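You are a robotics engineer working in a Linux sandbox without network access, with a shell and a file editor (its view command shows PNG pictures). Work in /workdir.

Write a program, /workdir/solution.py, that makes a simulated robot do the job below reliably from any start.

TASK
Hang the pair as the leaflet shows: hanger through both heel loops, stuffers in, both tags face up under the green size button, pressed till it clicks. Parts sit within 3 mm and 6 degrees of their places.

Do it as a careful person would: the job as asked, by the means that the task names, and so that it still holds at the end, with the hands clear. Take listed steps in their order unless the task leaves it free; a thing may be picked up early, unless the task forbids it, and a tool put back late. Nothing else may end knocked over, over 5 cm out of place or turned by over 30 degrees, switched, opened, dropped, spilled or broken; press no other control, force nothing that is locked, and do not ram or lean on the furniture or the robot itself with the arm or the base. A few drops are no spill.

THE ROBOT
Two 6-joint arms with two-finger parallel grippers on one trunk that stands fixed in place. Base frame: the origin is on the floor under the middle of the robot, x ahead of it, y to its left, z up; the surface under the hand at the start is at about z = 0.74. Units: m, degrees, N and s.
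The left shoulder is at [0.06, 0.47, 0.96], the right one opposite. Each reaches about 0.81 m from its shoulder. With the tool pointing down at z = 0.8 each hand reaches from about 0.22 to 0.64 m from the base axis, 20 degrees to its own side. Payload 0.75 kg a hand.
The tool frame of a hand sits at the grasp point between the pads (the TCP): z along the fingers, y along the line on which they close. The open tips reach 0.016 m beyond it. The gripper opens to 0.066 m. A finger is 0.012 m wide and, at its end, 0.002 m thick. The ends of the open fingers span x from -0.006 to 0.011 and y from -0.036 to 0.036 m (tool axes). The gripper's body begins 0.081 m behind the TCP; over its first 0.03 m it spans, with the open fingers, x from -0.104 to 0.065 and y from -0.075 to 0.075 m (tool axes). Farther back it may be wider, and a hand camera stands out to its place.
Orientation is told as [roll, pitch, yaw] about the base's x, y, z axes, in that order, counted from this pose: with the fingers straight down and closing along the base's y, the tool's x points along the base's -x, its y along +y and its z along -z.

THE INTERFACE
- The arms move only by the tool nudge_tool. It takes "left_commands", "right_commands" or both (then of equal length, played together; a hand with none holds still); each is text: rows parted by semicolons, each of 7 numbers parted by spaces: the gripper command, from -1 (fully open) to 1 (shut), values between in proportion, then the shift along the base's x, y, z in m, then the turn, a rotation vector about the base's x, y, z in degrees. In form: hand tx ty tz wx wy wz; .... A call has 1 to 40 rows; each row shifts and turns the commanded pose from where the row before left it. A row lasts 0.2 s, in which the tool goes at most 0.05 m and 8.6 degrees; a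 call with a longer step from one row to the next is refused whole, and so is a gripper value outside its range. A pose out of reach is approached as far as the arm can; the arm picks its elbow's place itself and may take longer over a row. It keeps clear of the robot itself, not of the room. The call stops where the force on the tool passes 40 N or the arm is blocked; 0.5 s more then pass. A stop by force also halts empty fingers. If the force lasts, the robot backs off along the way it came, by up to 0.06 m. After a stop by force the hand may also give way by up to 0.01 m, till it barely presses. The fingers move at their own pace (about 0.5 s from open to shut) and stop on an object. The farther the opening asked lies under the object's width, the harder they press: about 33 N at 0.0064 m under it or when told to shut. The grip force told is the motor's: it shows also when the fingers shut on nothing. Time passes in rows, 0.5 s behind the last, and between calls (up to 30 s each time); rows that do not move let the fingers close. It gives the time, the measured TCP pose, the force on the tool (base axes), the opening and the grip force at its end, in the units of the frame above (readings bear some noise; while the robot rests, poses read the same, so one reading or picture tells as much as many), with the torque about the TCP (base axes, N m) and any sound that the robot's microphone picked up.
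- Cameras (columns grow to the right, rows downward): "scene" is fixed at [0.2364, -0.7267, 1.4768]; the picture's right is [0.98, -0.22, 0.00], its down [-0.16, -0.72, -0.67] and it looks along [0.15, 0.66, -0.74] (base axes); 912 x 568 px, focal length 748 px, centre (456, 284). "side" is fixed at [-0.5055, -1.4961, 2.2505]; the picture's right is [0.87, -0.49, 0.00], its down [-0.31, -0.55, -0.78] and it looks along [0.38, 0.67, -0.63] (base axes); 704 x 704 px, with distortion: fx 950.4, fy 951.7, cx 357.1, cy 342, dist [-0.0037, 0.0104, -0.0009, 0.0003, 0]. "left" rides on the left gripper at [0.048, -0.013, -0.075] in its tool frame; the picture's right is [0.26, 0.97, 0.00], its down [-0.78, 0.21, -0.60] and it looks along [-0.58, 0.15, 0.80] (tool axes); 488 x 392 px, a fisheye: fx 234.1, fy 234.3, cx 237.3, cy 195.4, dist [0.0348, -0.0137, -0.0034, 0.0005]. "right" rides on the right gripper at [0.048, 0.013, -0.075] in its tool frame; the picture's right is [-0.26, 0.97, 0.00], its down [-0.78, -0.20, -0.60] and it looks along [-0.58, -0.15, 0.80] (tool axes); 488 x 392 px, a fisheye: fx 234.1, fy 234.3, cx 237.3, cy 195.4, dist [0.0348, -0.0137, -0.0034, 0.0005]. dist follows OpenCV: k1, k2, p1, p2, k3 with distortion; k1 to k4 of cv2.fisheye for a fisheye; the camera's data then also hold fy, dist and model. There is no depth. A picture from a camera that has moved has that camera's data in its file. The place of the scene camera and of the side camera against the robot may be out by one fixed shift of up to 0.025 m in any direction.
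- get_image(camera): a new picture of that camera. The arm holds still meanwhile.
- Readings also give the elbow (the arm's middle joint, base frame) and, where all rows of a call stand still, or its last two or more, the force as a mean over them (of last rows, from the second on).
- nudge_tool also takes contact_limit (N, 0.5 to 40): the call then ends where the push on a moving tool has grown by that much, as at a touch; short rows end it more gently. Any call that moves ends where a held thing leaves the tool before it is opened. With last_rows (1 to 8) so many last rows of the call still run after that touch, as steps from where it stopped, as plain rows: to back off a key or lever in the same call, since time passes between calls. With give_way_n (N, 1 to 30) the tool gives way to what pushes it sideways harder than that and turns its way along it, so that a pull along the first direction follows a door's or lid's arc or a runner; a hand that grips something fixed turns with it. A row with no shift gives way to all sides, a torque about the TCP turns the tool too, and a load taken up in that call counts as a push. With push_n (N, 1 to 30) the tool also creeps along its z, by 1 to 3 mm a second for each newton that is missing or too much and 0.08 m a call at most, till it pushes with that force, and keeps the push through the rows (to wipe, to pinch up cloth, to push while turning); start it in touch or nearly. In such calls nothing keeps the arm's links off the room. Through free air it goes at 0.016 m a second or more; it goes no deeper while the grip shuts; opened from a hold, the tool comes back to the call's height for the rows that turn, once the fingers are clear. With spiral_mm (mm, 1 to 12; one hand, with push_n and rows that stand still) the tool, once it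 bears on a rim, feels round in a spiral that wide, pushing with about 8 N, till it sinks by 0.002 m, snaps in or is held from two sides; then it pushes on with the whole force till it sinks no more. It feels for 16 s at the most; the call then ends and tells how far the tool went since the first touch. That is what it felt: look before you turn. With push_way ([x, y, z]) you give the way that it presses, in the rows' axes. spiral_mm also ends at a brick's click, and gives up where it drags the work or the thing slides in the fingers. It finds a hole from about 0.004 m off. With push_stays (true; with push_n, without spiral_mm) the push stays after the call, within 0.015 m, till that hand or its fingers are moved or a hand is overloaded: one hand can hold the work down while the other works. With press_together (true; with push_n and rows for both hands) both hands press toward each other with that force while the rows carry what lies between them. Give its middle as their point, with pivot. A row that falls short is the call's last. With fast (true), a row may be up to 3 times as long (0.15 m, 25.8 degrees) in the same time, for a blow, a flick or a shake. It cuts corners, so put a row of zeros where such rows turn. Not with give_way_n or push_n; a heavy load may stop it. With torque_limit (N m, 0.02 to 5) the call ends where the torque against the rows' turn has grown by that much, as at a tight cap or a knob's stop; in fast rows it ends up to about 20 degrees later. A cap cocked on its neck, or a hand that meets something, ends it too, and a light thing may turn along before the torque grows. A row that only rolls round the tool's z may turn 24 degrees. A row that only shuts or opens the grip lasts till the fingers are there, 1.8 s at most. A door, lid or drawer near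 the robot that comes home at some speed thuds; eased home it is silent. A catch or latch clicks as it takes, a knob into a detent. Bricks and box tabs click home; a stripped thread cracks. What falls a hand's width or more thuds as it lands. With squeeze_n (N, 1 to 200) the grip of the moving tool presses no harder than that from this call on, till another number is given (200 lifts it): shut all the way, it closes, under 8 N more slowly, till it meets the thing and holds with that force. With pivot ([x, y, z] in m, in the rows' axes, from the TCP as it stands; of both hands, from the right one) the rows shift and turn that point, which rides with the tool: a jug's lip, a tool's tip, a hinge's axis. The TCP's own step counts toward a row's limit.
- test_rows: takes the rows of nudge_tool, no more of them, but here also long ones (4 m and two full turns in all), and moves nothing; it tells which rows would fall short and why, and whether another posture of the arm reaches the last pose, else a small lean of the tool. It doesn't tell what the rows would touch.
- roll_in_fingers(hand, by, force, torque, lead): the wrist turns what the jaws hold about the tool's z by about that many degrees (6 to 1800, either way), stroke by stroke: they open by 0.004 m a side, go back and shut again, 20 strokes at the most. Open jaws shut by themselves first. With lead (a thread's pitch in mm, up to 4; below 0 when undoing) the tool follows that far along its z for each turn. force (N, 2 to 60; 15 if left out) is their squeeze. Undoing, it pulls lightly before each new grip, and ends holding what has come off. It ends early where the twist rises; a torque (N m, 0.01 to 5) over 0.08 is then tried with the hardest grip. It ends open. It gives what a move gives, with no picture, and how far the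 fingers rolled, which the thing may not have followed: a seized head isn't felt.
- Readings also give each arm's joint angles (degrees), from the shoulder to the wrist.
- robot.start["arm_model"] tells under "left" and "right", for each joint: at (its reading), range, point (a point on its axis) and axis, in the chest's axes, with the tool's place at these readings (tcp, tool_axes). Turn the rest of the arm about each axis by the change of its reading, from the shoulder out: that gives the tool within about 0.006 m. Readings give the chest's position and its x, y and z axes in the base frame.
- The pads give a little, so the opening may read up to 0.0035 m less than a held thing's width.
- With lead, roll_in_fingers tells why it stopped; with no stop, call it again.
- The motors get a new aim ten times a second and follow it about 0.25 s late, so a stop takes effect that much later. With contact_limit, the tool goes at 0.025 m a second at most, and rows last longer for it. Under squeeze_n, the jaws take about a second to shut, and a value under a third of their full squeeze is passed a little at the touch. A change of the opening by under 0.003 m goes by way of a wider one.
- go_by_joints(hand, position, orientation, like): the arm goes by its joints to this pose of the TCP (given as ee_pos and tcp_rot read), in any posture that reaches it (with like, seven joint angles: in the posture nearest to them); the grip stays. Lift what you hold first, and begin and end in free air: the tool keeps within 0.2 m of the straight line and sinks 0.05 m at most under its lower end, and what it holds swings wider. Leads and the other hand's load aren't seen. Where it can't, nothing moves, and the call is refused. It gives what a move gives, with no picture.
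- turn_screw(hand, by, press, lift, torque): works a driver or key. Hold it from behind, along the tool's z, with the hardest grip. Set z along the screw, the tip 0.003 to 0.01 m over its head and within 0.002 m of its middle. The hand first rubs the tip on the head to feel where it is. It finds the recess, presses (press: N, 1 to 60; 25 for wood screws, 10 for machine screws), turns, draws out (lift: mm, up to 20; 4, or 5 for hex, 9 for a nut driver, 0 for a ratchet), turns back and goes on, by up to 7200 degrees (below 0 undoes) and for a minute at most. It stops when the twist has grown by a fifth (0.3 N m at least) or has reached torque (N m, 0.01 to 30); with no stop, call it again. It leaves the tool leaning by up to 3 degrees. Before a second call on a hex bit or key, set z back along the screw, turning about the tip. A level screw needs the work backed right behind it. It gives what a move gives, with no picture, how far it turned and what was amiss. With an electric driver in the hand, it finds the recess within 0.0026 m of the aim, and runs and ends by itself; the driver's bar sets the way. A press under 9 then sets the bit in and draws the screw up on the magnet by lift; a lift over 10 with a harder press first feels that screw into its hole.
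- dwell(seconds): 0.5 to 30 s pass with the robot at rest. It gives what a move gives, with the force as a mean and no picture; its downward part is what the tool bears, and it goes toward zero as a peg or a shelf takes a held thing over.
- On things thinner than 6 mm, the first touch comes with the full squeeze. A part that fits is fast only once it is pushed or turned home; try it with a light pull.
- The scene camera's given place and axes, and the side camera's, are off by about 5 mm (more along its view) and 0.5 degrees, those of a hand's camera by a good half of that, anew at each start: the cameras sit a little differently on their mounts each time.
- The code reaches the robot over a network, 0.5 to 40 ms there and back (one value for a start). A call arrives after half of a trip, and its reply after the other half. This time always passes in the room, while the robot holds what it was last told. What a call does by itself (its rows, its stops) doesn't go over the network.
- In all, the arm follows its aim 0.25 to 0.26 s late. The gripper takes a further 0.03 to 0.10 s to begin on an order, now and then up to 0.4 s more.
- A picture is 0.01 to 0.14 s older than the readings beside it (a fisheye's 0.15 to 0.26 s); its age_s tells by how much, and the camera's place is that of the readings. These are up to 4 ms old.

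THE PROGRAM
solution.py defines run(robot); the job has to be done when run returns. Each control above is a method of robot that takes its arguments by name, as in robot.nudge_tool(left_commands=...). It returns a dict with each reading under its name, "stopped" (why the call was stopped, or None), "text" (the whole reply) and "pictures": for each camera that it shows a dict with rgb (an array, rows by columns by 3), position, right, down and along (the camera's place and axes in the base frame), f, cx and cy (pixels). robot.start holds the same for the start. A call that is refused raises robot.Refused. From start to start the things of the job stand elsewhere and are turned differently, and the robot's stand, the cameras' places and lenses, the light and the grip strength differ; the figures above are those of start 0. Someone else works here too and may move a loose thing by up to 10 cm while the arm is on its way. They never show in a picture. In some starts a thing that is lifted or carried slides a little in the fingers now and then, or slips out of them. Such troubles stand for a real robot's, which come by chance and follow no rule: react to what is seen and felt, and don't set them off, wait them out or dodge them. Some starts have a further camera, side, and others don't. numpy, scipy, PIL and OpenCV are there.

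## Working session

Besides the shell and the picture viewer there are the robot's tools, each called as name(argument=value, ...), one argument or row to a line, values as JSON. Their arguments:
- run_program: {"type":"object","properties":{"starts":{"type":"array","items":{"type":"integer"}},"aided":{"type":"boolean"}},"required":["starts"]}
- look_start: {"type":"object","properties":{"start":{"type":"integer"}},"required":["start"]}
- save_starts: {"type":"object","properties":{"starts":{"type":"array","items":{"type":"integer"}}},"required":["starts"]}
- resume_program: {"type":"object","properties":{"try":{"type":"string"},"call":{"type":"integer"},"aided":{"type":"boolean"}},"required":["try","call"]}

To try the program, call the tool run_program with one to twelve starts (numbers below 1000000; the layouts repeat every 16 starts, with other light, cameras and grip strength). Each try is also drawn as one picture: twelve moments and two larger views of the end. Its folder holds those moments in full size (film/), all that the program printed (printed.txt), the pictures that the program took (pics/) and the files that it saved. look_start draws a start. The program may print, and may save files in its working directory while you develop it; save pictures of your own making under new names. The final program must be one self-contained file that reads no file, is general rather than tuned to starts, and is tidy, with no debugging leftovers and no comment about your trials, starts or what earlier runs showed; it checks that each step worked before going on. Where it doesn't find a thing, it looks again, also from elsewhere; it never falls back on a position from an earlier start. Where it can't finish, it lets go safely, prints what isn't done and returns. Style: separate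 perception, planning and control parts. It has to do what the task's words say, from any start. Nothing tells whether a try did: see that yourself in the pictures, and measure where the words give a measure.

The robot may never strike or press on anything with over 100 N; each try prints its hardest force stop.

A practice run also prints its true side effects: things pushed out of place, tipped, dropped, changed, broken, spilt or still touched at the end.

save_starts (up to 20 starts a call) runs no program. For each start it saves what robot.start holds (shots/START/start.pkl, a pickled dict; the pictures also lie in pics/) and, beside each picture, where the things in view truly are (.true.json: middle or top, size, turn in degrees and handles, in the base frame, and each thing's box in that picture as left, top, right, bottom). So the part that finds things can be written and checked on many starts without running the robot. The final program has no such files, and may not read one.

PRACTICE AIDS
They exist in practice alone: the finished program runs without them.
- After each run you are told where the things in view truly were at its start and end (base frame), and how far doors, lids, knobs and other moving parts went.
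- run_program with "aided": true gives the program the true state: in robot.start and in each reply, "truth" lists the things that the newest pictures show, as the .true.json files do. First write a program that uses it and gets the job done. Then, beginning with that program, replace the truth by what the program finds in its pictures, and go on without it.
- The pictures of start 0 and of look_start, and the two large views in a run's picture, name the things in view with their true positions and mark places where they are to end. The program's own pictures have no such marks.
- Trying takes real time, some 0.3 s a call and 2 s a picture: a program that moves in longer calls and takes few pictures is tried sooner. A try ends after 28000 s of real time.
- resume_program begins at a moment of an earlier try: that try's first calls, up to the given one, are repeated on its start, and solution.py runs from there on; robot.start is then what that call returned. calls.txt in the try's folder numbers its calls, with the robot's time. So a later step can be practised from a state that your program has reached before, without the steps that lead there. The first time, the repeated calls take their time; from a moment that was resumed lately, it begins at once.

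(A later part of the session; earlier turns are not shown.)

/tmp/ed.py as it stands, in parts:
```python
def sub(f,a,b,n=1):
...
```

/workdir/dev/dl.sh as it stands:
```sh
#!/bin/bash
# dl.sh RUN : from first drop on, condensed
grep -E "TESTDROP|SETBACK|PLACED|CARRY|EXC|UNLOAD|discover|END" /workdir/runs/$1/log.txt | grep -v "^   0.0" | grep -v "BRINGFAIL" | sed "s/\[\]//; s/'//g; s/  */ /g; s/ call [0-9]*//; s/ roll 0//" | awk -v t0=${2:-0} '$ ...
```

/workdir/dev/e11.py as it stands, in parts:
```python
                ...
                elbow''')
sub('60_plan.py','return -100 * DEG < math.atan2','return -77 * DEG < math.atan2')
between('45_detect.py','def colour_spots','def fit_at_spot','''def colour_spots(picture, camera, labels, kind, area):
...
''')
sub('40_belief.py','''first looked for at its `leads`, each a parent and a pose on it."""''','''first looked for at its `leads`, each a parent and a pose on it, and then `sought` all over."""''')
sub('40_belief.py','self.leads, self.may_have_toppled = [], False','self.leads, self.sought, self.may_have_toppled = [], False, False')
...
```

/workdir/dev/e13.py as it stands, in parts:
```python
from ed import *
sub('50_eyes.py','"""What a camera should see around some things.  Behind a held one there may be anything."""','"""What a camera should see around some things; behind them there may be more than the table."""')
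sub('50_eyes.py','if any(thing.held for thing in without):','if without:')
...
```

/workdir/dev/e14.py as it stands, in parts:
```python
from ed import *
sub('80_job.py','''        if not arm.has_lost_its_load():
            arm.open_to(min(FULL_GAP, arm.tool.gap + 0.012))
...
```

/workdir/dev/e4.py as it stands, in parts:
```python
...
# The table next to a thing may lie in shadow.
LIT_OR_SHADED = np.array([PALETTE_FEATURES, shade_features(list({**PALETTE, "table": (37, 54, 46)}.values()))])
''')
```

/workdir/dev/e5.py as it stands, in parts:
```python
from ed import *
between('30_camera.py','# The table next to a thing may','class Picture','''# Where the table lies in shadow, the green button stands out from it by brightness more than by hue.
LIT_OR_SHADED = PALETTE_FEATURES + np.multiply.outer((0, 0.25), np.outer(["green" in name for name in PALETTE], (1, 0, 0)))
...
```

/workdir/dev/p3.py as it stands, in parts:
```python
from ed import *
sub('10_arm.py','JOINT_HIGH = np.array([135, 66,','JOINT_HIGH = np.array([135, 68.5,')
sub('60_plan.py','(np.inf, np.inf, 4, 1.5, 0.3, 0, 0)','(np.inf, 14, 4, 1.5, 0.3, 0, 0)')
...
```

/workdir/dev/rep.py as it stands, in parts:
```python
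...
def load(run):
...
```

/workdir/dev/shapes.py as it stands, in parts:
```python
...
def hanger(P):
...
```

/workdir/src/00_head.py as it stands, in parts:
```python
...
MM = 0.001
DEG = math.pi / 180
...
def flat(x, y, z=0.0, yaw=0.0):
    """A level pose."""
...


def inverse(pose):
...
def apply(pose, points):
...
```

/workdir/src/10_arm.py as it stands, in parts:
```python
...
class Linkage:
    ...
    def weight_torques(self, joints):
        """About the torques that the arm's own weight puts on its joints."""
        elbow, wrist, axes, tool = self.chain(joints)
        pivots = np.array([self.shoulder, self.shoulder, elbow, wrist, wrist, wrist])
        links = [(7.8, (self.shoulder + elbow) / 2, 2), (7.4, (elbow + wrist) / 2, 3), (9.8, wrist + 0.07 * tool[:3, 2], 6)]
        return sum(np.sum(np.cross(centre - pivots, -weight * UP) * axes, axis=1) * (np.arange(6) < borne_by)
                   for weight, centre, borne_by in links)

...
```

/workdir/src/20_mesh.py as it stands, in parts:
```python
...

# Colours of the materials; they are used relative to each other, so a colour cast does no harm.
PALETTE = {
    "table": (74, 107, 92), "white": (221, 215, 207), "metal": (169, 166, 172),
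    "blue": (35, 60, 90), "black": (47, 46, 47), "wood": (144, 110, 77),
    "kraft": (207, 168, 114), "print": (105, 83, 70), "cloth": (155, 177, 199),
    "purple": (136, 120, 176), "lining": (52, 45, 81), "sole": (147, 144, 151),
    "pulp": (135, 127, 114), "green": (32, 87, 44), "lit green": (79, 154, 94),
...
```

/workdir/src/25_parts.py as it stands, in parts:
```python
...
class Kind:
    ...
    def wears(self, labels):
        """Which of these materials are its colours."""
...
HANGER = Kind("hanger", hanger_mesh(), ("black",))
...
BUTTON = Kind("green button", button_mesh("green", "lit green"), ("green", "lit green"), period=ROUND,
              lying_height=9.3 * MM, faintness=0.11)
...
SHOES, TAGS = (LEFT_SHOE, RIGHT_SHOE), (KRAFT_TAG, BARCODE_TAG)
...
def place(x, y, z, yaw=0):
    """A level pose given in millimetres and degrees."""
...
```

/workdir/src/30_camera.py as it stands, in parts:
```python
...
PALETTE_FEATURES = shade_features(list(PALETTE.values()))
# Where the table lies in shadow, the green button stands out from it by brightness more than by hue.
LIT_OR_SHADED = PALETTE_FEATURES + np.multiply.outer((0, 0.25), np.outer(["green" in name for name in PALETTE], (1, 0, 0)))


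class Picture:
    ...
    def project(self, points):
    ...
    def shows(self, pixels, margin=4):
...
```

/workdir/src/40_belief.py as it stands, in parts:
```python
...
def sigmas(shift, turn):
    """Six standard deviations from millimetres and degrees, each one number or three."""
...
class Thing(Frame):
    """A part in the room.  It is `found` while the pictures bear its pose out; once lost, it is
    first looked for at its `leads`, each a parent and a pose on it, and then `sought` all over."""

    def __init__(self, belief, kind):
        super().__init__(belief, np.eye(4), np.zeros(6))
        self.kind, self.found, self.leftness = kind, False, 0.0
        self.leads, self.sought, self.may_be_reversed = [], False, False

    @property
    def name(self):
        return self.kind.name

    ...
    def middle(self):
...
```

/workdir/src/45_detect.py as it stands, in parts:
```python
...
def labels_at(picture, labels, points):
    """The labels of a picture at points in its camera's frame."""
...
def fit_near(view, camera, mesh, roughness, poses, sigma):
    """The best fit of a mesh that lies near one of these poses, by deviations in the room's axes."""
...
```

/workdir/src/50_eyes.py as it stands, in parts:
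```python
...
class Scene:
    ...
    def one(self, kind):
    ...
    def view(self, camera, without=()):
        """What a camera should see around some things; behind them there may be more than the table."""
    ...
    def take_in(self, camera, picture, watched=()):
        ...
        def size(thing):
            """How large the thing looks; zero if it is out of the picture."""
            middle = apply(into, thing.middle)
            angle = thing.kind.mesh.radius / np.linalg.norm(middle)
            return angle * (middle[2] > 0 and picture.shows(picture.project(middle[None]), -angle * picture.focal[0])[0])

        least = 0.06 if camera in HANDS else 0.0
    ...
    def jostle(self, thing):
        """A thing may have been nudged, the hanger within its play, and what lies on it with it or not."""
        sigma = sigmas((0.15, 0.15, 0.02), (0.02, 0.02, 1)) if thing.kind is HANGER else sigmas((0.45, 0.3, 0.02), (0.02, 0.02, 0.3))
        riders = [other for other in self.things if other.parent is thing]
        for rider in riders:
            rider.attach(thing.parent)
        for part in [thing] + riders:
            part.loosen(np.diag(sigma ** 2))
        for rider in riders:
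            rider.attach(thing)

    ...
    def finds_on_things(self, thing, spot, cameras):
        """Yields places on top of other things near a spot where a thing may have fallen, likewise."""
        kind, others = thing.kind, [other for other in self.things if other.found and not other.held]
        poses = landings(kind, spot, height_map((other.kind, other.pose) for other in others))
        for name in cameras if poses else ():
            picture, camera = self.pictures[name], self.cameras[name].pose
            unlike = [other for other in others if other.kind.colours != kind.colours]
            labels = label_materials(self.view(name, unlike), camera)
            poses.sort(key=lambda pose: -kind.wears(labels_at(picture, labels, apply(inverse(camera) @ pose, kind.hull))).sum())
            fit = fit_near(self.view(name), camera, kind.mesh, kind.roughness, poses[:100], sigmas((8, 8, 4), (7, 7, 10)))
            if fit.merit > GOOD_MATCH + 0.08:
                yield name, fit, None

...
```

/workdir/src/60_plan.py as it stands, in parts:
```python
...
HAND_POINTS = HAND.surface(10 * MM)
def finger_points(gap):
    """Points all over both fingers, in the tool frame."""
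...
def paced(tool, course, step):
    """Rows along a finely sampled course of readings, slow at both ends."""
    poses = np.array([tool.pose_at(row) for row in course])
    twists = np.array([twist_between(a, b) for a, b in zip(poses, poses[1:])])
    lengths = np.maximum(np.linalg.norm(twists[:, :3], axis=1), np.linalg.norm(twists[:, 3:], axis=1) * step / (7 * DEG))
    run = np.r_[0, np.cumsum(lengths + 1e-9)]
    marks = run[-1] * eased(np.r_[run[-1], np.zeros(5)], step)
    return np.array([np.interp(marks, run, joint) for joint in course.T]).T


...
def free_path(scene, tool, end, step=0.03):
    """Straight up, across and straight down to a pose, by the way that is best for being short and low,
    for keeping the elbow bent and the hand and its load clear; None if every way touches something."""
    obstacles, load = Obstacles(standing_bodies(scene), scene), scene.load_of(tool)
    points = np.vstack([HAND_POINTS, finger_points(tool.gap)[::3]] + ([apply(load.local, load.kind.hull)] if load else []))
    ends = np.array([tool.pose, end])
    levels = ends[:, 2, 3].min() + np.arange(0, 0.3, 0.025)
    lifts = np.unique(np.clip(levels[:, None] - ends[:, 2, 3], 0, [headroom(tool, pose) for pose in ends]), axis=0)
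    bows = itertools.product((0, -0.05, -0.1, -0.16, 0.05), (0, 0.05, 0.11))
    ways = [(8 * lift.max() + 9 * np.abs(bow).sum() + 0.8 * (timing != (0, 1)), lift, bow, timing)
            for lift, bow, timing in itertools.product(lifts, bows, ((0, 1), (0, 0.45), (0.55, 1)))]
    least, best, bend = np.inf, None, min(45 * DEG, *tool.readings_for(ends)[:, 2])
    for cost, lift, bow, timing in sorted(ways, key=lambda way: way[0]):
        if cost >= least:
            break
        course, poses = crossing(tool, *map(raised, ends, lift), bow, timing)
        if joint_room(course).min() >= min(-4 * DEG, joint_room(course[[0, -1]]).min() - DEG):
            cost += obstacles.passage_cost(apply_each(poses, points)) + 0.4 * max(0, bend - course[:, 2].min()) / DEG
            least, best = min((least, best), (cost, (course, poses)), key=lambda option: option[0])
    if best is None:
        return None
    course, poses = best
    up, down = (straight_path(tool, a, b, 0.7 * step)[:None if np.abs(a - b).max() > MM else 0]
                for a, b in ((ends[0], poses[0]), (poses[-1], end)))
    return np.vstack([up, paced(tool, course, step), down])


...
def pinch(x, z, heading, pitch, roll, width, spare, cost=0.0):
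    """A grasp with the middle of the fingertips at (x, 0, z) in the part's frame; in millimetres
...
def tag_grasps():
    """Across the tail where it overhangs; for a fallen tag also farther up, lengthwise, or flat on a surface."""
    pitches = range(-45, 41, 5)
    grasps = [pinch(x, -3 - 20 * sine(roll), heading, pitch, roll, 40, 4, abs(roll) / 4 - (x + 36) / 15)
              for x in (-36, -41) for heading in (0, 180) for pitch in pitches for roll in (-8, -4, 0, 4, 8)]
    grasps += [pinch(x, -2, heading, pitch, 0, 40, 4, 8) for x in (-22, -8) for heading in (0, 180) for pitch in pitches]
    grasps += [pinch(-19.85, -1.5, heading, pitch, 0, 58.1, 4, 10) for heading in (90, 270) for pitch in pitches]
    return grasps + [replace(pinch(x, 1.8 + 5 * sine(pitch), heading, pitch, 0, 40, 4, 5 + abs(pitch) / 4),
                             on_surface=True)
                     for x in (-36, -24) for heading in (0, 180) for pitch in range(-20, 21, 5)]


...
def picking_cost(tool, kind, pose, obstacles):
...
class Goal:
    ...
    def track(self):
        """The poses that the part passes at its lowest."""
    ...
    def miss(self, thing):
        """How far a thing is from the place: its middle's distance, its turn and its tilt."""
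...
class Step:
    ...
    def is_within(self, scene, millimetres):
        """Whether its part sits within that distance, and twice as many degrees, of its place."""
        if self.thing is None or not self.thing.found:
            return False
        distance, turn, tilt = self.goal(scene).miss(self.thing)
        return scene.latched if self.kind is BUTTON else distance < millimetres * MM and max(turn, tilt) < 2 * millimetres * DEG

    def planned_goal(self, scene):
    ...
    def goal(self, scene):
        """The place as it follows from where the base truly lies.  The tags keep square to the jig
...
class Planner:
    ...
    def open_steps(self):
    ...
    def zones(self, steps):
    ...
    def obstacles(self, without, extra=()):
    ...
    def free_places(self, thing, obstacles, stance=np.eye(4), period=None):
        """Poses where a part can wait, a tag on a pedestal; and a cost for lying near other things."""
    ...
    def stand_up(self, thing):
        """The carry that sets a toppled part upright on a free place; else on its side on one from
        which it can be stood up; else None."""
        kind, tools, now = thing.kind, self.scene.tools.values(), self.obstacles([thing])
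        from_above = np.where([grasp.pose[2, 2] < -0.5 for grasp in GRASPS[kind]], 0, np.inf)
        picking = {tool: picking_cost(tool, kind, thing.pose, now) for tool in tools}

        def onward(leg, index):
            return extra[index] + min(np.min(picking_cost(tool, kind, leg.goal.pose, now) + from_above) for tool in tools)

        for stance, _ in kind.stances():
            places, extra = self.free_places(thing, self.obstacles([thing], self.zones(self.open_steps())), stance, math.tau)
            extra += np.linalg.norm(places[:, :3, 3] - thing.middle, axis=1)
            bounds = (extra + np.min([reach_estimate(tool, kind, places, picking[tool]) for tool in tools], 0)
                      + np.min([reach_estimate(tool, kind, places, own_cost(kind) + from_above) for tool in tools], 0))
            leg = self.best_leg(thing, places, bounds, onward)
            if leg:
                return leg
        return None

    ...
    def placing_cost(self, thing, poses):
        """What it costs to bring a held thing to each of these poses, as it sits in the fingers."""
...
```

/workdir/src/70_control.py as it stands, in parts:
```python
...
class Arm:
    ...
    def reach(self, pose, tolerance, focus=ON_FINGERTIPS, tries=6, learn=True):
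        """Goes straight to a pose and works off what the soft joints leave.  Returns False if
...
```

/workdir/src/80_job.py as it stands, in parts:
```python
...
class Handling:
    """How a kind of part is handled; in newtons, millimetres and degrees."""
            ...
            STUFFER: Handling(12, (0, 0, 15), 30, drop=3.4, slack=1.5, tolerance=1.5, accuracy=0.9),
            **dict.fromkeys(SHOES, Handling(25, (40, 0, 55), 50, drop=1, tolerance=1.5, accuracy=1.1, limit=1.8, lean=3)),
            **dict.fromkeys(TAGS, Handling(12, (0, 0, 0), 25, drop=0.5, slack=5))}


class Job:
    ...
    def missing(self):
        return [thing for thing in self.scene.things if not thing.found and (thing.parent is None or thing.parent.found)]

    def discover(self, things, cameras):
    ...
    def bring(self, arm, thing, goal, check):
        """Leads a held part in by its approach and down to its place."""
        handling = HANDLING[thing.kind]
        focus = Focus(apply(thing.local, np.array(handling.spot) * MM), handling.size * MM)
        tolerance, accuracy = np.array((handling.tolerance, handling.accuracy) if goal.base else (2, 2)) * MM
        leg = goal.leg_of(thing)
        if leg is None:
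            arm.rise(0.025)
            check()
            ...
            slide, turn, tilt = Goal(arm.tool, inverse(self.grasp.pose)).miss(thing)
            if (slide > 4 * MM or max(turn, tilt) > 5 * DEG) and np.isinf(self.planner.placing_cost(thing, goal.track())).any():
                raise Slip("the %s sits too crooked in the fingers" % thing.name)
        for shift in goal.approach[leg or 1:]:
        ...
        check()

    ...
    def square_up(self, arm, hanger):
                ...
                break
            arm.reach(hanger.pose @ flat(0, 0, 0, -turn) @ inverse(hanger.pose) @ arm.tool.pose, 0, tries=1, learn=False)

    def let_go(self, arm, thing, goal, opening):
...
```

```bash
cd /workdir/dev && python - <<'EOF'
from ed import *
sub('10_arm.py', '''        links = [(7.8, (self.shoulder + elbow) / 2, 2), (7.4, (elbow + wrist) / 2, 3), (9.8, wrist + 0.07 * tool[:3, 2], 6)]
''', '''        links = [(7.8, (self.shoulder + elbow) / 2, 2), (7.4, (elbow + wrist) / 2, 3),
                 (9.8, wrist + 0.07 * tool[:3, 2], 6)]
''')
sub('30_camera.py', '''LIT_OR_SHADED = PALETTE_FEATURES + np.multiply.outer((0, 0.25), np.outer(["green" in name for name in PALETTE], (1, 0, 0)))
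''', '''LIT_OR_SHADED = np.array([PALETTE_FEATURES,
                          PALETTE_FEATURES + np.outer(["green" in name for name in PALETTE], (0.25, 0, 0))])
''')
sub('20_mesh.py', '''# Colours of the materials; they are used relative to each other, so a colour cast does no harm.
''', '''# Colours of the materials; they are used relative to each other, so a colour cast does no harm.
# Those after "unknown" serve for edges only, not for labelling pixels.
''')
sub('50_eyes.py', '''            return angle * (middle[2] > 0 and picture.shows(picture.project(middle[None]), -angle * picture.focal[0])[0])
''', '''            shows = middle[2] > 0 and picture.shows(picture.project(middle[None]), -angle * picture.focal[0])[0]
            return angle * shows
''')
sub('50_eyes.py', '''        sigma = sigmas((0.15, 0.15, 0.02), (0.02, 0.02, 1)) if thing.kind is HANGER else sigmas((0.45, 0.3, 0.02), (0.02, 0.02, 0.3))
''', '''        along, across, turn = (0.15, 0.15, 1) if thing.kind is HANGER else (0.45, 0.3, 0.3)
        sigma = sigmas((along, across, 0.02), (0.02, 0.02, turn))
''')
sub('50_eyes.py', '''            poses.sort(key=lambda pose: -kind.wears(labels_at(picture, labels, apply(inverse(camera) @ pose, kind.hull))).sum())
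            fit = fit_near(self.view(name), camera, kind.mesh, kind.roughness, poses[:100], sigmas((8, 8, 4), (7, 7, 10)))
''', '''            coloured = [kind.wears(labels_at(picture, labels, apply(inverse(camera) @ pose, kind.hull))).sum()
                        for pose in poses]
            likeliest = [poses[index] for index in np.argsort(coloured)[::-1][:100]]
            fit = fit_near(self.view(name), camera, kind.mesh, kind.roughness, likeliest, sigmas((8, 8, 4), (7, 7, 10)))
''')
sub('60_plan.py', '''    lengths = np.maximum(np.linalg.norm(twists[:, :3], axis=1), np.linalg.norm(twists[:, 3:], axis=1) * step / (7 * DEG))
    run = np.r_[0, np.cumsum(lengths + 1e-9)]
''', '''    shifts, turns = np.linalg.norm(twists.reshape(-1, 2, 3), axis=2).T
    run = np.r_[0, np.cumsum(np.maximum(shifts, turns * step / (7 * DEG)) + 1e-9)]
''')
sub('60_plan.py', '''    points = np.vstack([HAND_POINTS, finger_points(tool.gap)[::3]] + ([apply(load.local, load.kind.hull)] if load else []))
''', '''    carried = [apply(load.local, load.kind.hull)] if load else []
    points = np.vstack([HAND_POINTS, finger_points(tool.gap)[::3], *carried])
''')
sub('60_plan.py', '''    grasps += [pinch(x, -2, heading, pitch, 0, 40, 4, 8) for x in (-22, -8) for heading in (0, 180) for pitch in pitches]
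''', '''    grasps += [pinch(x, -2, heading, pitch, 0, 40, 4, 8)
               for x in (-22, -8) for heading in (0, 180) for pitch in pitches]
''')
sub('60_plan.py', '''        distance, turn, tilt = self.goal(scene).miss(self.thing)
        return scene.latched if self.kind is BUTTON else distance < millimetres * MM and max(turn, tilt) < 2 * millimetres * DEG
''', '''        if self.kind is BUTTON:
            return scene.latched
        distance, turn, tilt = self.goal(scene).miss(self.thing)
        return distance < millimetres * MM and max(turn, tilt) < 2 * millimetres * DEG
''')
sub('60_plan.py', '''        """Whether its part sits within that distance, and twice as many degrees, of its place."""
''', '''        """Whether its part sits within that distance, and twice as many degrees, of its place; the button
        must have clicked."""
''')
sub('60_plan.py', '''            return extra[index] + min(np.min(picking_cost(tool, kind, leg.goal.pose, now) + from_above) for tool in tools)
''', '''            return extra[index] + np.min([picking_cost(tool, kind, leg.goal.pose, now) + from_above for tool in tools])
''')
sub('60_plan.py', '''        picking = {tool: picking_cost(tool, kind, thing.pose, now) for tool in tools}

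''', '''        picking = {tool: picking_cost(tool, kind, thing.pose, now) for tool in tools}
        meanwhile = self.obstacles([thing], self.zones(self.open_steps()))

''')
sub('60_plan.py', '''self.free_places(thing, self.obstacles([thing], self.zones(self.open_steps())), stance, math.tau)
''', '''self.free_places(thing, meanwhile, stance, math.tau)
''')
sub('80_job.py', '''            **dict.fromkeys(SHOES, Handling(25, (40, 0, 55), 50, drop=1, tolerance=1.5, accuracy=1.1, limit=1.8, lean=3)),
''', '''            **dict.fromkeys(SHOES, Handling(25, (40, 0, 55), 50, drop=1, tolerance=1.5, accuracy=1.1, limit=1.8,
                                            lean=3)),
''')
sub('80_job.py', '''        return [thing for thing in self.scene.things if not thing.found and (thing.parent is None or thing.parent.found)]
''', '''        """The things that are not found, but for those that lie on such a one."""
        return [thing for thing in self.scene.things
                if not thing.found and (thing.parent is None or thing.parent.found)]
''')
sub('80_job.py', '''            if (slide > 4 * MM or max(turn, tilt) > 5 * DEG) and np.isinf(self.planner.placing_cost(thing, goal.track())).any():
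''', '''            has_slid = slide > 4 * MM or max(turn, tilt) > 5 * DEG
            if has_slid and np.isinf(self.planner.placing_cost(thing, goal.track())).any():
''')
sub('80_job.py', '''            arm.reach(hanger.pose @ flat(0, 0, 0, -turn) @ inverse(hanger.pose) @ arm.tool.pose, 0, tries=1, learn=False)
''', '''            turn_back = hanger.pose @ flat(0, 0, 0, -turn) @ inverse(hanger.pose)
            arm.reach(turn_back @ arm.tool.pose, 0, tries=1, learn=False)
''')
sub('40_belief.py', '''    first looked for at its `leads`, each a parent and a pose on it, and then `sought` all over."""
''', '''    first looked for at its `leads`, each a parent and a pose on it, and then `sought` all over.
    After a fall it `may_be_reversed`, head for foot.  A shoe's `leftness` is the evidence on its side."""
''')
EOF
cd .. && awk 'length>120 {print FILENAME":"FNR": "length": "$0}' src/*.py; python dev/build.py drop=shoe,shoe,hanger,tag,button,stuffer; cat dev/sm.sh
```

```text
2955 lines
#!/bin/bash
for d in "$@"; do echo "== $d"; grep -E "SETBACK|PLACED|CARRY|EXC|BRING|UNLOAD|brought|REFIND|END|TEXT|GOREF|GOSTOP|SQUARED" /workdir/runs/$d/log.txt | cut -c1-${W:-160} | head -${N:-60}; done
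```

run_program(
  starts=[45,48,49,50,51,52,53,54],
  aided=true,
)

```text
start 45: the program ran to its end; ended at 487 s after 169 calls; force stops 0; side effects: none; picture: runs/032_start45/film.png
truly, at the start (base frame, m): studded hanger middle [0.4, 0.249, 0.771], turned -109.0 degrees; kraft tag middle [0.376, 0.152, 0.763], turned -109.0 degrees; barcode tag middle [0.354, 0.09, 0.763], turned -109.0 degrees; light blue trainer middle [0.543, -0.084, 0.782], turned 20.0 degrees; pulp stuffer middle [0.594, -0.326, 0.772], turned 7.0 degrees; light blue trainer middle [0.397, -0.308, 0.782], turned -93.0 degrees; pulp stuffer middle [0.386, -0.472, 0.772], turned -180.0 degrees; green size button middle [0.601, 0.278, 0.748], turned 95.0 degrees; shoe strap middle [0.406, -0.309, 0.802], turned to -0.0 degrees (shut 0.0, open 110.0); tag rest middle [0.387, 0.185, 0.751], turned -109.0 degrees; yellow size button middle [0.52, 0.17, 0.748], turned -90.0 degrees; shoe strap middle [0.539, -0.075, 0.802], turned to -0.0 degrees (shut 0.0, open 110.0); red size button middle [0.56, 0.23, 0.748], turned -90.0 degrees; leaflet middle [0.755, -0.135, 0.873], turned -95.0 degrees
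truly, at the end (base frame, m): studded hanger middle [0.475, -0.019, 0.761], turned -31.0 degrees; kraft tag middle [0.376, 0.152, 0.763], turned -109.0 degrees; barcode tag middle [0.354, 0.09, 0.763], turned -109.0 degrees; light blue trainer middle [0.543, -0.084, 0.782], turned 20.0 degrees; pulp stuffer middle [0.594, -0.326, 0.772], turned 7.0 degrees; light blue trainer middle [0.397, -0.308, 0.782], turned -93.0 degrees; pulp stuffer middle [0.386, -0.472, 0.772], turned -180.0 degrees; green size button middle [0.601, 0.278, 0.748], turned 95.0 degrees; shoe strap middle [0.406, -0.309, 0.802], turned to -0.0 degrees (shut 0.0, open 110.0); tag rest middle [0.387, 0.185, 0.751], turned -109.0 degrees
truly, parts that move: shoe strap turns from 0 (shut) to 110 (open) degrees: -0 at the start, -0 to -0 on the way, -0 at the end; shoe strap turns from 0 (shut) to 110 (open) degrees: -0 at the start, -0 to -0 on the way, -0 at the end; shoe strap turns from 0 (shut) to 110 (open) degrees: -0 at the start, -0 to -0 on the way, -0 at the end
Not done: hanger, left shoe, right shoe, stuffer, stuffer, kraft tag, barcode tag, green button

start 48: the program ran to its end; ended at 595 s after 205 calls; force stops 0; side effects: none; picture: runs/032_start48/film.png
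truly, at the start (base frame, m): studded hanger middle [0.297, 0.316, 0.771], turned -97.0 degrees; kraft tag middle [0.294, 0.216, 0.763], turned -97.0 degrees; barcode tag middle [0.285, 0.152, 0.763], turned -97.0 degrees; light blue trainer middle [0.358, -0.362, 0.782], turned 13.0 degrees; pulp stuffer middle [0.354, -0.175, 0.772], turned 108.0 degrees; light blue trainer middle [0.47, 0.087, 0.782], turned 1.0 degrees; pulp stuffer middle [0.251, -0.248, 0.772], turned -116.0 degrees; green size button middle [0.201, 0.334, 0.748], turned -103.0 degrees; shoe strap middle [0.356, -0.353, 0.802], turned to -0.0 degrees (shut 0.0, open 110.0); shoe strap middle [0.47, 0.096, 0.802], turned to -0.0 degrees (shut 0.0, open 110.0); tag rest middle [0.298, 0.251, 0.751], turned -97.0 degrees; yellow size button middle [0.42, 0.22, 0.748], turned -90.0 degrees; red size button middle [0.46, 0.28, 0.748], turned -90.0 degrees; leaflet middle [0.714, -0.053, 0.873], turned -82.0 degrees
truly, at the end (base frame, m): studded hanger middle [0.306, -0.051, 0.819], turned -88.0 degrees; kraft tag middle [0.294, 0.216, 0.763], turned -97.0 degrees; barcode tag middle [0.285, 0.152, 0.763], turned -97.0 degrees; light blue trainer middle [0.448, -0.335, 0.773], turned 10.0 degrees; pulp stuffer middle [0.354, -0.175, 0.772], turned 108.0 degrees; light blue trainer middle [0.481, -0.243, 0.782], turned -112.0 degrees; pulp stuffer middle [0.251, -0.248, 0.772], turned -116.0 degrees; green size button middle [0.201, 0.334, 0.748], turned -103.0 degrees; tag rest middle [0.298, 0.251, 0.751], turned -97.0 degrees; yellow size button middle [0.42, 0.22, 0.748], turned -90.0 degrees; shoe strap middle [0.439, -0.355, 0.774], turned to -0.0 degrees (shut 0.0, open 110.0);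 shoe strap middle [0.49, -0.247, 0.802], turned to -0.0 degrees (shut 0.0, open 110.0)
truly, parts that move: shoe strap turns from 0 (shut) to 110 (open) degrees: -0 at the start, -0 to -0 on the way, -0 at the end; shoe strap turns from 0 (shut) to 110 (open) degrees: -0 at the start, -0 to -0 on the way, -0 at the end; shoe strap turns from 0 (shut) to 110 (open) degrees: -0 at the start, -0 to -0 on the way, -0 at the end; shoe strap turns from 0 (shut) to 110 (open) degrees: -0 at the start, -0 to -0 on the way, -0 at the end; shoe strap turns from 0 (shut) to 110 (open) degrees: -0 at the start, -0 to -0 on the way, -0 at the end; shoe strap turns from 0 (shut) to 110 (open) degrees: -0 at the start, -0 to -0 on the way, -0 at the end; shoe strap turns from 0 (shut) to 110 (open) degrees: -0 at the start, -0 to -0 on the way, -0 at the end; shoe strap turns from 0 (shut) to 110 (open) degrees: -0 at the start, -0 to -0 on the way, -0 at the end
Not done: left shoe, right shoe, stuffer, stuffer, kraft tag, barcode tag, green button

start 49: the program ran to its end; ended at 607 s after 388 calls; force stops 0; side effects: none; picture: runs/032_start49/film.png
truly, at the start (base frame, m): studded hanger middle [0.352, 0.294, 0.771], turned -81.0 degrees; kraft tag middle [0.377, 0.196, 0.763], turned -81.0 degrees; barcode tag middle [0.388, 0.132, 0.763], turned -81.0 degrees; light blue trainer middle [0.434, -0.474, 0.782], turned -94.0 degrees; pulp stuffer middle [0.261, -0.169, 0.772], turned 27.0 degrees; light blue trainer middle [0.401, -0.258, 0.782], turned -164.0 degrees; pulp stuffer middle [0.601, -0.306, 0.772], turned 46.0 degrees; green size button middle [0.263, 0.268, 0.748], turned 163.0 degrees; shoe strap middle [0.403, -0.268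, 0.802], turned to -0.0 degrees (shut 0.0, open 110.0); tag rest middle [0.372, 0.231, 0.751], turned -81.0 degrees; yellow size button middle [0.47, 0.22, 0.748], turned -90.0 degrees; red size button middle [0.51, 0.28, 0.748], turned -90.0 degrees; shoe strap middle [0.443, -0.474, 0.802], turned to -0.0 degrees (shut 0.0, open 110.0); leaflet middle [0.721, 0.06, 0.873], turned -74.0 degrees
truly, at the end (base frame, m): studded hanger middle [0.356, -0.051, 0.819], turned -89.0 degrees; kraft tag middle [0.355, -0.031, 0.815], turned 179.0 degrees; barcode tag middle [0.355, -0.072, 0.816], turned 1.0 degrees; light blue trainer middle [0.481, -0.007, 0.782], turned -90.0 degrees; pulp stuffer middle [0.448, -0.009, 0.795], turned -89.0 degrees; light blue trainer middle [0.481, -0.093, 0.782], turned -90.0 degrees; pulp stuffer middle [0.447, -0.091, 0.795], turned 89.0 degrees; green size button middle [0.354, -0.051, 0.825], turned -116.0 degrees; tag rest middle [0.372, 0.231, 0.751], turned -81.0 degrees
truly, parts that move: shoe strap turns from 0 (shut) to 110 (open) degrees: -0 at the start, -0 to -0 on the way, -0 at the end; shoe strap turns from 0 (shut) to 110 (open) degrees: -0 at the start, -0 to -0 on the way, -0 at the end; shoe strap turns from 0 (shut) to 110 (open) degrees: -0 at the start, -0 to -0 on the way, -0 at the end; shoe strap turns from 0 (shut) to 110 (open) degrees: -0 at the start, -0 to -0 on the way, -0 at the end; shoe strap turns from 0 (shut) to 110 (open) degrees: -0 at the start, -0 to -0 on the way, -0 at the end; shoe strap turns from 0 (shut) to 110 (open) degrees: -0 at the start, -0 to -0 on the way, -0 at the end; shoe strap turns from 0 (shut) to 110 (open) degrees: -0 at the start, -0 to -0 on the way, -0 at the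 end; shoe strap turns from 0 (shut) to 110 (open) degrees: -0 at the start, -0 to -0 on the way, -0 at the end
The pair is hung.

start 50: the program ran to its end; ended at 1660 s after 852 calls; force stops 3, the hardest at 40 N; side effects: none; picture: runs/032_start50/film.png
truly, at the start (base frame, m): studded hanger middle [0.434, 0.305, 0.771], turned -97.0 degrees; kraft tag middle [0.43, 0.204, 0.763], turned -97.0 degrees; barcode tag middle [0.422, 0.14, 0.763], turned -97.0 degrees; light blue trainer middle [0.657, -0.428, 0.782], turned 103.0 degrees; pulp stuffer middle [0.429, 0.046, 0.772], turned 36.0 degrees; light blue trainer middle [0.566, -0.257, 0.782], turned -44.0 degrees; pulp stuffer middle [0.424, -0.307, 0.772], turned 38.0 degrees; green size button middle [0.499, 0.032, 0.748], turned 81.0 degrees; tag rest middle [0.435, 0.239, 0.751], turned -97.0 degrees; yellow size button middle [0.62, 0.17, 0.748], turned -90.0 degrees; red size button middle [0.66, 0.23, 0.748], turned -90.0 degrees; shoe strap middle [0.573, -0.25, 0.802], turned to -0.0 degrees (shut 0.0, open 110.0)
truly, at the end (base frame, m): studded hanger middle [0.505, -0.1, 0.819], turned -90.0 degrees; kraft tag middle [0.441, 0.198, 0.763], turned -99.0 degrees; barcode tag middle [0.422, 0.14, 0.763], turned -97.0 degrees; light blue trainer middle [0.632, -0.057, 0.782], turned -90.0 degrees; pulp stuffer middle [0.598, -0.059, 0.795], turned -90.0 degrees; light blue trainer middle [0.633, -0.144, 0.782], turned -88.0 degrees; pulp stuffer middle [0.587, -0.101, 0.772], turned 91.0 degrees; green size button middle [0.499, 0.032, 0.748], turned 81.0 degrees; tag rest middle [0.435, 0.239, 0.751], turned -97.0 degrees
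truly, parts that move: shoe strap turns from 0 (shut) to 110 (open) degrees: -0 at the start, -0 to -0 on the way, -0 at the end; shoe strap turns from 0 (shut) to 110 (open) degrees: -0 at the start, -0 to -0 on the way, -0 at the end; shoe strap turns from 0 (shut) to 110 (open) degrees: -0 at the start, -0 to -0 on the way, -0 at the end; shoe strap turns from 0 (shut) to 110 (open) degrees: -0 at the start, -0 to -0 on the way, -0 at the end; shoe strap turns from 0 (shut) to 110 (open) degrees: -0 at the start, -0 to -0 on the way, -0 at the end; shoe strap turns from 0 (shut) to 110 (open) degrees: -0 at the start, -0 to -0 on the way, -0 at the end; shoe strap turns from 0 (shut) to 110 (open) degrees: -0 at the start, -0 to -0 on the way, -0 at the end; shoe strap turns from 0 (shut) to 110 (open) degrees: -0 at the start, -0 to -0 on the way, -0 at the end
Not done: stuffer, kraft tag, barcode tag, green button

start 51: the program ran to its end; ended at 1093 s after 620 calls; force stops 0; side effects: none; picture: runs/032_start51/film.png
truly, at the start (base frame, m): studded hanger middle [0.274, 0.126, 0.771], turned -76.0 degrees; kraft tag middle [0.307, 0.031, 0.763], turned -76.0 degrees; barcode tag middle [0.323, -0.032, 0.763], turned -76.0 degrees; light blue trainer middle [0.316, -0.45, 0.782], turned 141.0 degrees; pulp stuffer middle [0.258, -0.247, 0.772], turned -166.0 degrees; light blue trainer middle [0.444, -0.236, 0.782], turned -170.0 degrees; pulp stuffer middle [0.627, -0.23, 0.772], turned -171.0 degrees; green size button middle [0.513, 0.097, 0.748], turned -137.0 degrees; shoe strap middle [0.446, -0.245, 0.802], turned to -0.0 degrees (shut 0.0, open 110.0); shoe strap middle [0.311, -0.457, 0.802], turned to -0.0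 degrees (shut 0.0, open 110.0); tag rest middle [0.299, 0.065, 0.751], turned -76.0 degrees; yellow size button middle [0.47, 0.12, 0.748], turned -90.0 degrees; red size button middle [0.51, 0.18, 0.748], turned -90.0 degrees; leaflet middle [0.785, -0.226, 0.873], turned -95.0 degrees
truly, at the end (base frame, m): studded hanger middle [0.356, -0.151, 0.819], turned -90.0 degrees; kraft tag middle [0.355, -0.13, 0.815], turned -2.0 degrees; barcode tag middle [0.354, -0.17, 0.816], turned 0.0 degrees; light blue trainer middle [0.481, -0.108, 0.782], turned -91.0 degrees; pulp stuffer middle [0.447, -0.106, 0.795], turned 89.0 degrees; light blue trainer middle [0.482, -0.192, 0.782], turned -90.0 degrees; pulp stuffer middle [0.448, -0.193, 0.795], turned 90.0 degrees; green size button middle [0.354, -0.151, 0.825], turned 128.0 degrees; tag rest middle [0.299, 0.065, 0.751], turned -76.0 degrees
truly, parts that move: shoe strap turns from 0 (shut) to 110 (open) degrees: -0 at the start, -0 to -0 on the way, -0 at the end; shoe strap turns from 0 (shut) to 110 (open) degrees: -0 at the start, -0 to -0 on the way, -0 at the end; shoe strap turns from 0 (shut) to 110 (open) degrees: -0 at the start, -0 to -0 on the way, -0 at the end; shoe strap turns from 0 (shut) to 110 (open) degrees: -0 at the start, -0 to -0 on the way, -0 at the end; shoe strap turns from 0 (shut) to 110 (open) degrees: -0 at the start, -0 to -0 on the way, -0 at the end; shoe strap turns from 0 (shut) to 110 (open) degrees: -0 at the start, -0 to -0 on the way, -0 at the end; shoe strap turns from 0 (shut) to 110 (open) degrees: -0 at the start, -0 to -0 on the way, -0 at the end; shoe strap turns from 0 (shut) to 110 (open) degrees: -0 at the start, -0 to -0 on the way, -0 at the end
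The pair is hung.

start 52: the program ran to its end; ended at 679 s after 352 calls; force stops 0; side effects: none; picture: runs/032_start52/film.png
truly, at the start (base frame, m): studded hanger middle [0.282, 0.225, 0.771], turned -76.0 degrees; kraft tag middle [0.314, 0.13, 0.763], turned -76.0 degrees; barcode tag middle [0.33, 0.067, 0.763], turned -76.0 degrees; light blue trainer middle [0.34, -0.564, 0.782], turned 165.0 degrees; pulp stuffer middle [0.262, -0.032, 0.772], turned -166.0 degrees; light blue trainer middle [0.498, -0.072, 0.782], turned -119.0 degrees; pulp stuffer middle [0.42, -0.301, 0.772], turned 109.0 degrees; green size button middle [0.253, -0.252, 0.748], turned 40.0 degrees; shoe strap middle [0.506, -0.077, 0.802], turned to -0.0 degrees (shut 0.0, open 110.0); tag rest middle [0.306, 0.164, 0.751], turned -76.0 degrees; yellow size button middle [0.47, 0.12, 0.748], turned -90.0 degrees; shoe strap middle [0.338, -0.573, 0.802], turned to -0.0 degrees (shut 0.0, open 110.0); red size button middle [0.51, 0.18, 0.748], turned -90.0 degrees
truly, at the end (base frame, m): studded hanger middle [0.355, -0.15, 0.819], turned -90.0 degrees; kraft tag middle [0.314, 0.13, 0.763], turned -76.0 degrees; barcode tag middle [0.33, 0.067, 0.763], turned -76.0 degrees; light blue trainer middle [0.482, -0.106, 0.782], turned -89.0 degrees; pulp stuffer middle [0.446, -0.105, 0.795], turned -91.0 degrees; light blue trainer middle [0.482, -0.192, 0.782], turned -90.0 degrees; pulp stuffer middle [0.419, -0.16, 0.821], turned -39.0 degrees; green size button middle [0.253, -0.252, 0.748], turned 40.0 degrees; tag rest middle [0.306, 0.164, 0.751], turned -76.0 degrees
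truly, parts that move: shoe strap turns from 0 (shut) to 110 (open) degrees: -0 at the start, -0 to -0 on the way, -0 at the end; shoe strap turns from 0 (shut) to 110 (open) degrees: -0 at the start, -0 to -0 on the way, -0 at the end; shoe strap turns from 0 (shut) to 110 (open) degrees: -0 at the start, -0 to -0 on the way, -0 at the end; shoe strap turns from 0 (shut) to 110 (open) degrees: -0 at the start, -0 to -0 on the way, -0 at the end; shoe strap turns from 0 (shut) to 110 (open) degrees: -0 at the start, -0 to -0 on the way, -0 at the end; shoe strap turns from 0 (shut) to 110 (open) degrees: -0 at the start, -0 to -0 on the way, -0 at the end; shoe strap turns from 0 (shut) to 110 (open) degrees: -0 at the start, -0 to -0 on the way, -0 at the end; shoe strap turns from 0 (shut) to 110 (open) degrees: -0 at the start, -0 to -0 on the way, -0 at the end
Not done: stuffer, kraft tag, barcode tag, green button

start 53: the program ran to its end; ended at 254 s after 112 calls; force stops 1, the hardest at 40 N; side effects: none; picture: runs/032_start53/film.png
truly, at the start (base frame, m): studded hanger middle [0.406, 0.348, 0.771], turned -97.0 degrees; kraft tag middle [0.403, 0.247, 0.763], turned -97.0 degrees; barcode tag middle [0.395, 0.183, 0.763], turned -97.0 degrees; light blue trainer middle [0.515, -0.291, 0.782], turned 85.0 degrees; pulp stuffer middle [0.439, -0.128, 0.772], turned 74.0 degrees; light blue trainer middle [0.656, 0.036, 0.782], turned -61.0 degrees; pulp stuffer middle [0.445, -0.192, 0.772], turned -86.0 degrees; green size button middle [0.506, -0.124, 0.748], turned -66.0 degrees; tag rest middle [0.407, 0.282, 0.751], turned -97.0 degrees; yellow size button middle [0.57, 0.27, 0.748], turned -90.0 degrees;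 shoe strap middle [0.506, -0.291, 0.802], turned to -0.0 degrees (shut 0.0, open 110.0); red size button middle [0.61, 0.33, 0.748], turned -90.0 degrees; shoe strap middle [0.665, 0.04, 0.802], turned to -0.0 degrees (shut 0.0, open 110.0)
truly, at the end (base frame, m): studded hanger middle [0.456, 0.0, 0.819], turned -90.0 degrees; kraft tag middle [0.403, 0.247, 0.763], turned -97.0 degrees; barcode tag middle [0.395, 0.183, 0.763], turned -97.0 degrees; light blue trainer middle [0.516, -0.292, 0.782], turned 86.0 degrees; pulp stuffer middle [0.439, -0.128, 0.772], turned 74.0 degrees; light blue trainer middle [0.413, -0.246, 0.806], turned 61.0 degrees; pulp stuffer middle [0.445, -0.192, 0.772], turned -86.0 degrees; green size button middle [0.506, -0.124, 0.748], turned -66.0 degrees; shoe strap middle [0.399, -0.237, 0.82], turned to -0.0 degrees (shut 0.0, open 110.0); tag rest middle [0.407, 0.282, 0.751], turned -97.0 degrees
truly, parts that move: shoe strap turns from 0 (shut) to 110 (open) degrees: -0 at the start, -0 to -0 on the way, -0 at the end; shoe strap turns from 0 (shut) to 110 (open) degrees: -0 at the start, -0 to -0 on the way, -0 at the end; shoe strap turns from 0 (shut) to 110 (open) degrees: -0 at the start, -0 to -0 on the way, -0 at the end; shoe strap turns from 0 (shut) to 110 (open) degrees: -0 at the start, -0 to -0 on the way, -0 at the end; shoe strap turns from 0 (shut) to 110 (open) degrees: -0 at the start, -0 to -0 on the way, -0 at the end; shoe strap turns from 0 (shut) to 110 (open) degrees: -0 at the start, -0 to -0 on the way, -0 at the end; shoe strap turns from 0 (shut) to 110 (open) degrees: -0 at the start, -0 to -0 on the way, -0 at the end; shoe strap turns from 0 (shut) to 110 (open) degrees: -0 at the start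, -0 to -0 on the way, -0 at the end
Not done: left shoe, right shoe, stuffer, stuffer, kraft tag, barcode tag, green button

start 54: the program ran to its end; ended at 554 s after 363 calls; force stops 0; side effects: none; picture: runs/032_start54/film.png
truly, at the start (base frame, m): studded hanger middle [0.3, 0.268, 0.771], turned -101.0 degrees; kraft tag middle [0.289, 0.168, 0.763], turned -101.0 degrees; barcode tag middle [0.276, 0.104, 0.763], turned -101.0 degrees; light blue trainer middle [0.296, -0.459, 0.782], turned -135.0 degrees; pulp stuffer middle [0.318, 0.003, 0.772], turned -83.0 degrees; light blue trainer middle [0.347, -0.254, 0.782], turned -74.0 degrees; pulp stuffer middle [0.485, -0.256, 0.772], turned 37.0 degrees; green size button middle [0.387, 0.233, 0.748], turned 85.0 degrees; shoe strap middle [0.356, -0.252, 0.802], turned to -0.0 degrees (shut 0.0, open 110.0); tag rest middle [0.296, 0.202, 0.751], turned -101.0 degrees; yellow size button middle [0.42, 0.17, 0.748], turned -90.0 degrees; red size button middle [0.46, 0.23, 0.748], turned -90.0 degrees; leaflet middle [0.67, -0.139, 0.873], turned -103.0 degrees; shoe strap middle [0.303, -0.465, 0.802], turned to -0.0 degrees (shut 0.0, open 110.0)
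truly, at the end (base frame, m): studded hanger middle [0.306, -0.1, 0.819], turned -90.0 degrees; kraft tag middle [0.334, 0.146, 0.747], turned -104.0 degrees; barcode tag middle [0.276, 0.108, 0.763], turned -106.0 degrees; light blue trainer middle [0.432, -0.055, 0.782], turned -89.0 degrees; pulp stuffer middle [0.397, -0.055, 0.795], turned -89.0 degrees; light blue trainer middle [0.431, -0.143, 0.782], turned -90.0 degrees; pulp stuffer middle [0.397, -0.14, 0.795], turned 89.0 degrees; green size button middle [0.387, 0.233, 0.748], turned 85.0 degrees; tag rest middle [0.296, 0.202, 0.751], turned -101.0 degrees; shoe strap middle [0.44, -0.143, 0.802], turned to -0.0 degrees (shut 0.0, open 110.0); yellow size button middle [0.42, 0.17, 0.748], turned -90.0 degrees; red size button middle [0.46, 0.23, 0.748], turned -90.0 degrees
truly, parts that move: shoe strap turns from 0 (shut) to 110 (open) degrees: -0 at the start, -0 to -0 on the way, -0 at the end; shoe strap turns from 0 (shut) to 110 (open) degrees: -0 at the start, -0 to -0 on the way, -0 at the end; shoe strap turns from 0 (shut) to 110 (open) degrees: -0 at the start, -0 to -0 on the way, -0 at the end; shoe strap turns from 0 (shut) to 110 (open) degrees: -0 at the start, -0 to -0 on the way, -0 at the end; shoe strap turns from 0 (shut) to 110 (open) degrees: -0 at the start, -0 to -0 on the way, -0 at the end; shoe strap turns from 0 (shut) to 110 (open) degrees: -0 at the start, -0 to -0 on the way, -0 at the end; shoe strap turns from 0 (shut) to 110 (open) degrees: -0 at the start, -0 to -0 on the way, -0 at the end; shoe strap turns from 0 (shut) to 110 (open) degrees: -0 at the start, -0 to -0 on the way, -0 at the end
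Not done: kraft tag, barcode tag, green button
```

```bash
cd /workdir; for s in 45 48 53; do echo "== $s"; N=26 dev/dl.sh 032_start$s; done
```

```text
== 45
 20.0 CARRY hanger left final tip [-28. 0. 9.] lean 35c cost 4.3 from [419. 243. 762.] -19 to [426. -98. 810.] 0
 47.0 TEXT TESTDROP row 15 of 20 at [0.4006, -0.0923, 0.8722] 
 49.0 SETBACK hanger : the hanger has slipped
 49.0 UNLOAD hanger
 53.8 discover hanger [left, scene, side] True [460. -38. 752.] -122 tilt 26
 67.8 CARRY hanger right final tip [-28. 0. 8.] lean 10b cost 2.7 from [459. -38. 753.] -122 to [429. -98. 810.] 0
 89.5 SETBACK hanger : the grip on the hanger is amiss
 91.6 CARRY hanger right final tip [-28. 0. 8.] lean 10c cost 2.8 from [458. -39. 753.] -122 to [428. -99. 810.] 0
 102.1 SETBACK hanger : the hanger has moved
 105.4 CARRY left shoe right aside tip [64. 0. 48.] lean 16b roll 5 cost 9.5 from [ 567. -159. 740.] 110 to [ 510. -355. 740.] -67
 131.8 SETBACK hanger : the hanger has moved
 135.0 CARRY hanger right final tip [-28. 0. 8.] lean 10c cost 2.7 from [457. -40. 753.] -122 to [427. -99. 810.] 0
 156.4 SETBACK hanger : the hanger has moved
 159.0 CARRY left shoe right aside tip [64. 0. 48.] lean 21b roll 5 cost 9.0 from [ 566. -160. 740.] 110 to [ 510. -355. 740.] -67
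 194.1 SETBACK hanger : the hanger has moved
 196.6 CARRY hanger right final tip [-28. 0. 8.] lean 10c cost 2.7 from [456. -40. 752.] -122 to [427. -99. 810.] 0
 216.7 SETBACK hanger : the hanger has moved
 219.4 CARRY left shoe right aside tip [64. 0. 48.] lean 16b roll 5 cost 9.2 from [ 566. -161. 740.] 110 to [ 510. -355. 740.] -90
 249.7 SETBACK hanger : the hanger has moved
 252.2 CARRY hanger right final tip [-28. 0. 8.] lean 10c cost 2.7 from [456. -40. 753.] -122 to [427. -99. 810.] 0
 273.2 SETBACK hanger : the hanger has moved
 276.2 CARRY left shoe right aside tip [64. 0. 48.] lean 16b roll 5 cost 9.2 from [ 565. -161. 739.] 110 to [ 510. -355. 740.] -90
 308.1 SETBACK hanger : the hanger has moved
 310.6 CARRY hanger right final tip [-28. 0. 8.] lean 10c cost 2.7 from [456. -40. 753.] -122 to [427. -99. 810.] 0
 330.1 SETBACK hanger : the hanger has moved
 332.7 CARRY left shoe right aside tip [64. 0. 48.] lean 16b roll 5 cost 9.2 from [ 566. -161. 739.] 110 to [ 510. -355. 740.] -90
== 48
 19.9 CARRY hanger left final tip [-28. 0. 8.] lean 20c cost 2.3 from [328. 311. 762.] -7 to [336. -53. 810.] 0
 54.5 PLACED hanger 0.8 mm 2.0 0.2 deg [ 0.1 0.1 -0.05]
 54.5 CARRY right shoe right aside tip [48. 0. 48.] lean 35b roll 5 cost 6.5 from [476. 4. 740.] 90 to [ 410. -215. 740.] -23
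 120.4 PLACED right shoe 0.6 mm 0.4 0.1 deg [-0.22 -0.75 -0.51]
 120.4 CARRY left shoe right final tip [64. 0. 48.] lean 21b roll -5 cost 2.8 from [ 380. -443. 740.] 103 to [355. -10. 740.] -0
 159.6 TEXT TESTDROP row 30 of 40 at [0.4516, -0.2323, 0.9504] 
 161.7 SETBACK left shoe : the left shoe has slipped
 161.7 UNLOAD left shoe
 167.6 discover left shoe [right, scene, side] False [ 504. -178. 740.] -135 tilt 0
 191.4 discover left shoe [scene, side] False [ 504. -178. 740.] -135 tilt 0
 191.4 discover left shoe [scene, side] False [ 504. -178. 740.] -135 tilt 0
 216.7 discover left shoe [right] False [ 504. -178. 740.] -135 tilt 0
 226.5 discover left shoe [right] False [ 504. -178. 740.] -135 tilt 0
 237.3 discover left shoe [right] False [ 504. -178. 740.] -135 tilt 0
 248.4 discover left shoe [right] False [ 504. -178. 740.] -135 tilt 0
 257.9 discover left shoe [right] False [ 504. -178. 740.] -135 tilt 0
 269.1 discover left shoe [right] False [ 504. -178. 740.] -135 tilt 0
 277.3 discover left shoe [right] False [ 504. -178. 740.] -135 tilt 0
 295.1 discover left shoe [left] False [ 504. -178. 740.] -135 tilt 0
 302.1 discover left shoe [left] False [ 504. -178. 740.] -135 tilt 0
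 312.6 discover left shoe [left] False [ 504. -178. 740.] -135 tilt 0
 321.1 discover left shoe [left] False [ 504. -178. 740.] -135 tilt 0
 321.1 SETBACK left shoe : no hand can bring the left shoe
 332.1 discover left shoe [scene, side] False [ 504. -178. 740.] -135 tilt 0
 347.9 discover left shoe [right] False [ 504. -178. 740.] -135 tilt 0
 359.6 discover left shoe [right] False [ 504. -178. 740.] -135 tilt 0
== 53
 20.3 CARRY hanger left final tip [-28. 0. 9.] lean 25c cost 2.7 from [435. 346. 762.] -8 to [482. 2. 810.] -0
 59.6 PLACED hanger 0.5 mm 0.0 0.1 deg [ 0.07 0. -0.43]
 59.6 CARRY right shoe right aside tip [38. 0. 51.] lean 45b cost 24.4 from [591. -5. 740.] 29 to [ 360. -285. 740.] -67
 129.2 TEXT TESTDROP row 33 of 40 at [0.3444, -0.2778, 0.9732] 
 131.3 SETBACK left shoe : the right shoe has slipped
 131.3 UNLOAD right shoe
 136.7 discover right shoe [right, scene, side] True [ 493. -294. 800.] 150 tilt 24
 181.9 SETBACK left shoe : no hand can bring the left shoe
 213.0 SETBACK left shoe : no hand can bring the left shoe
 245.8 SETBACK left shoe : no hand can bring the left shoe
 253.7 END cpu 84 pics 37 calls 112
```

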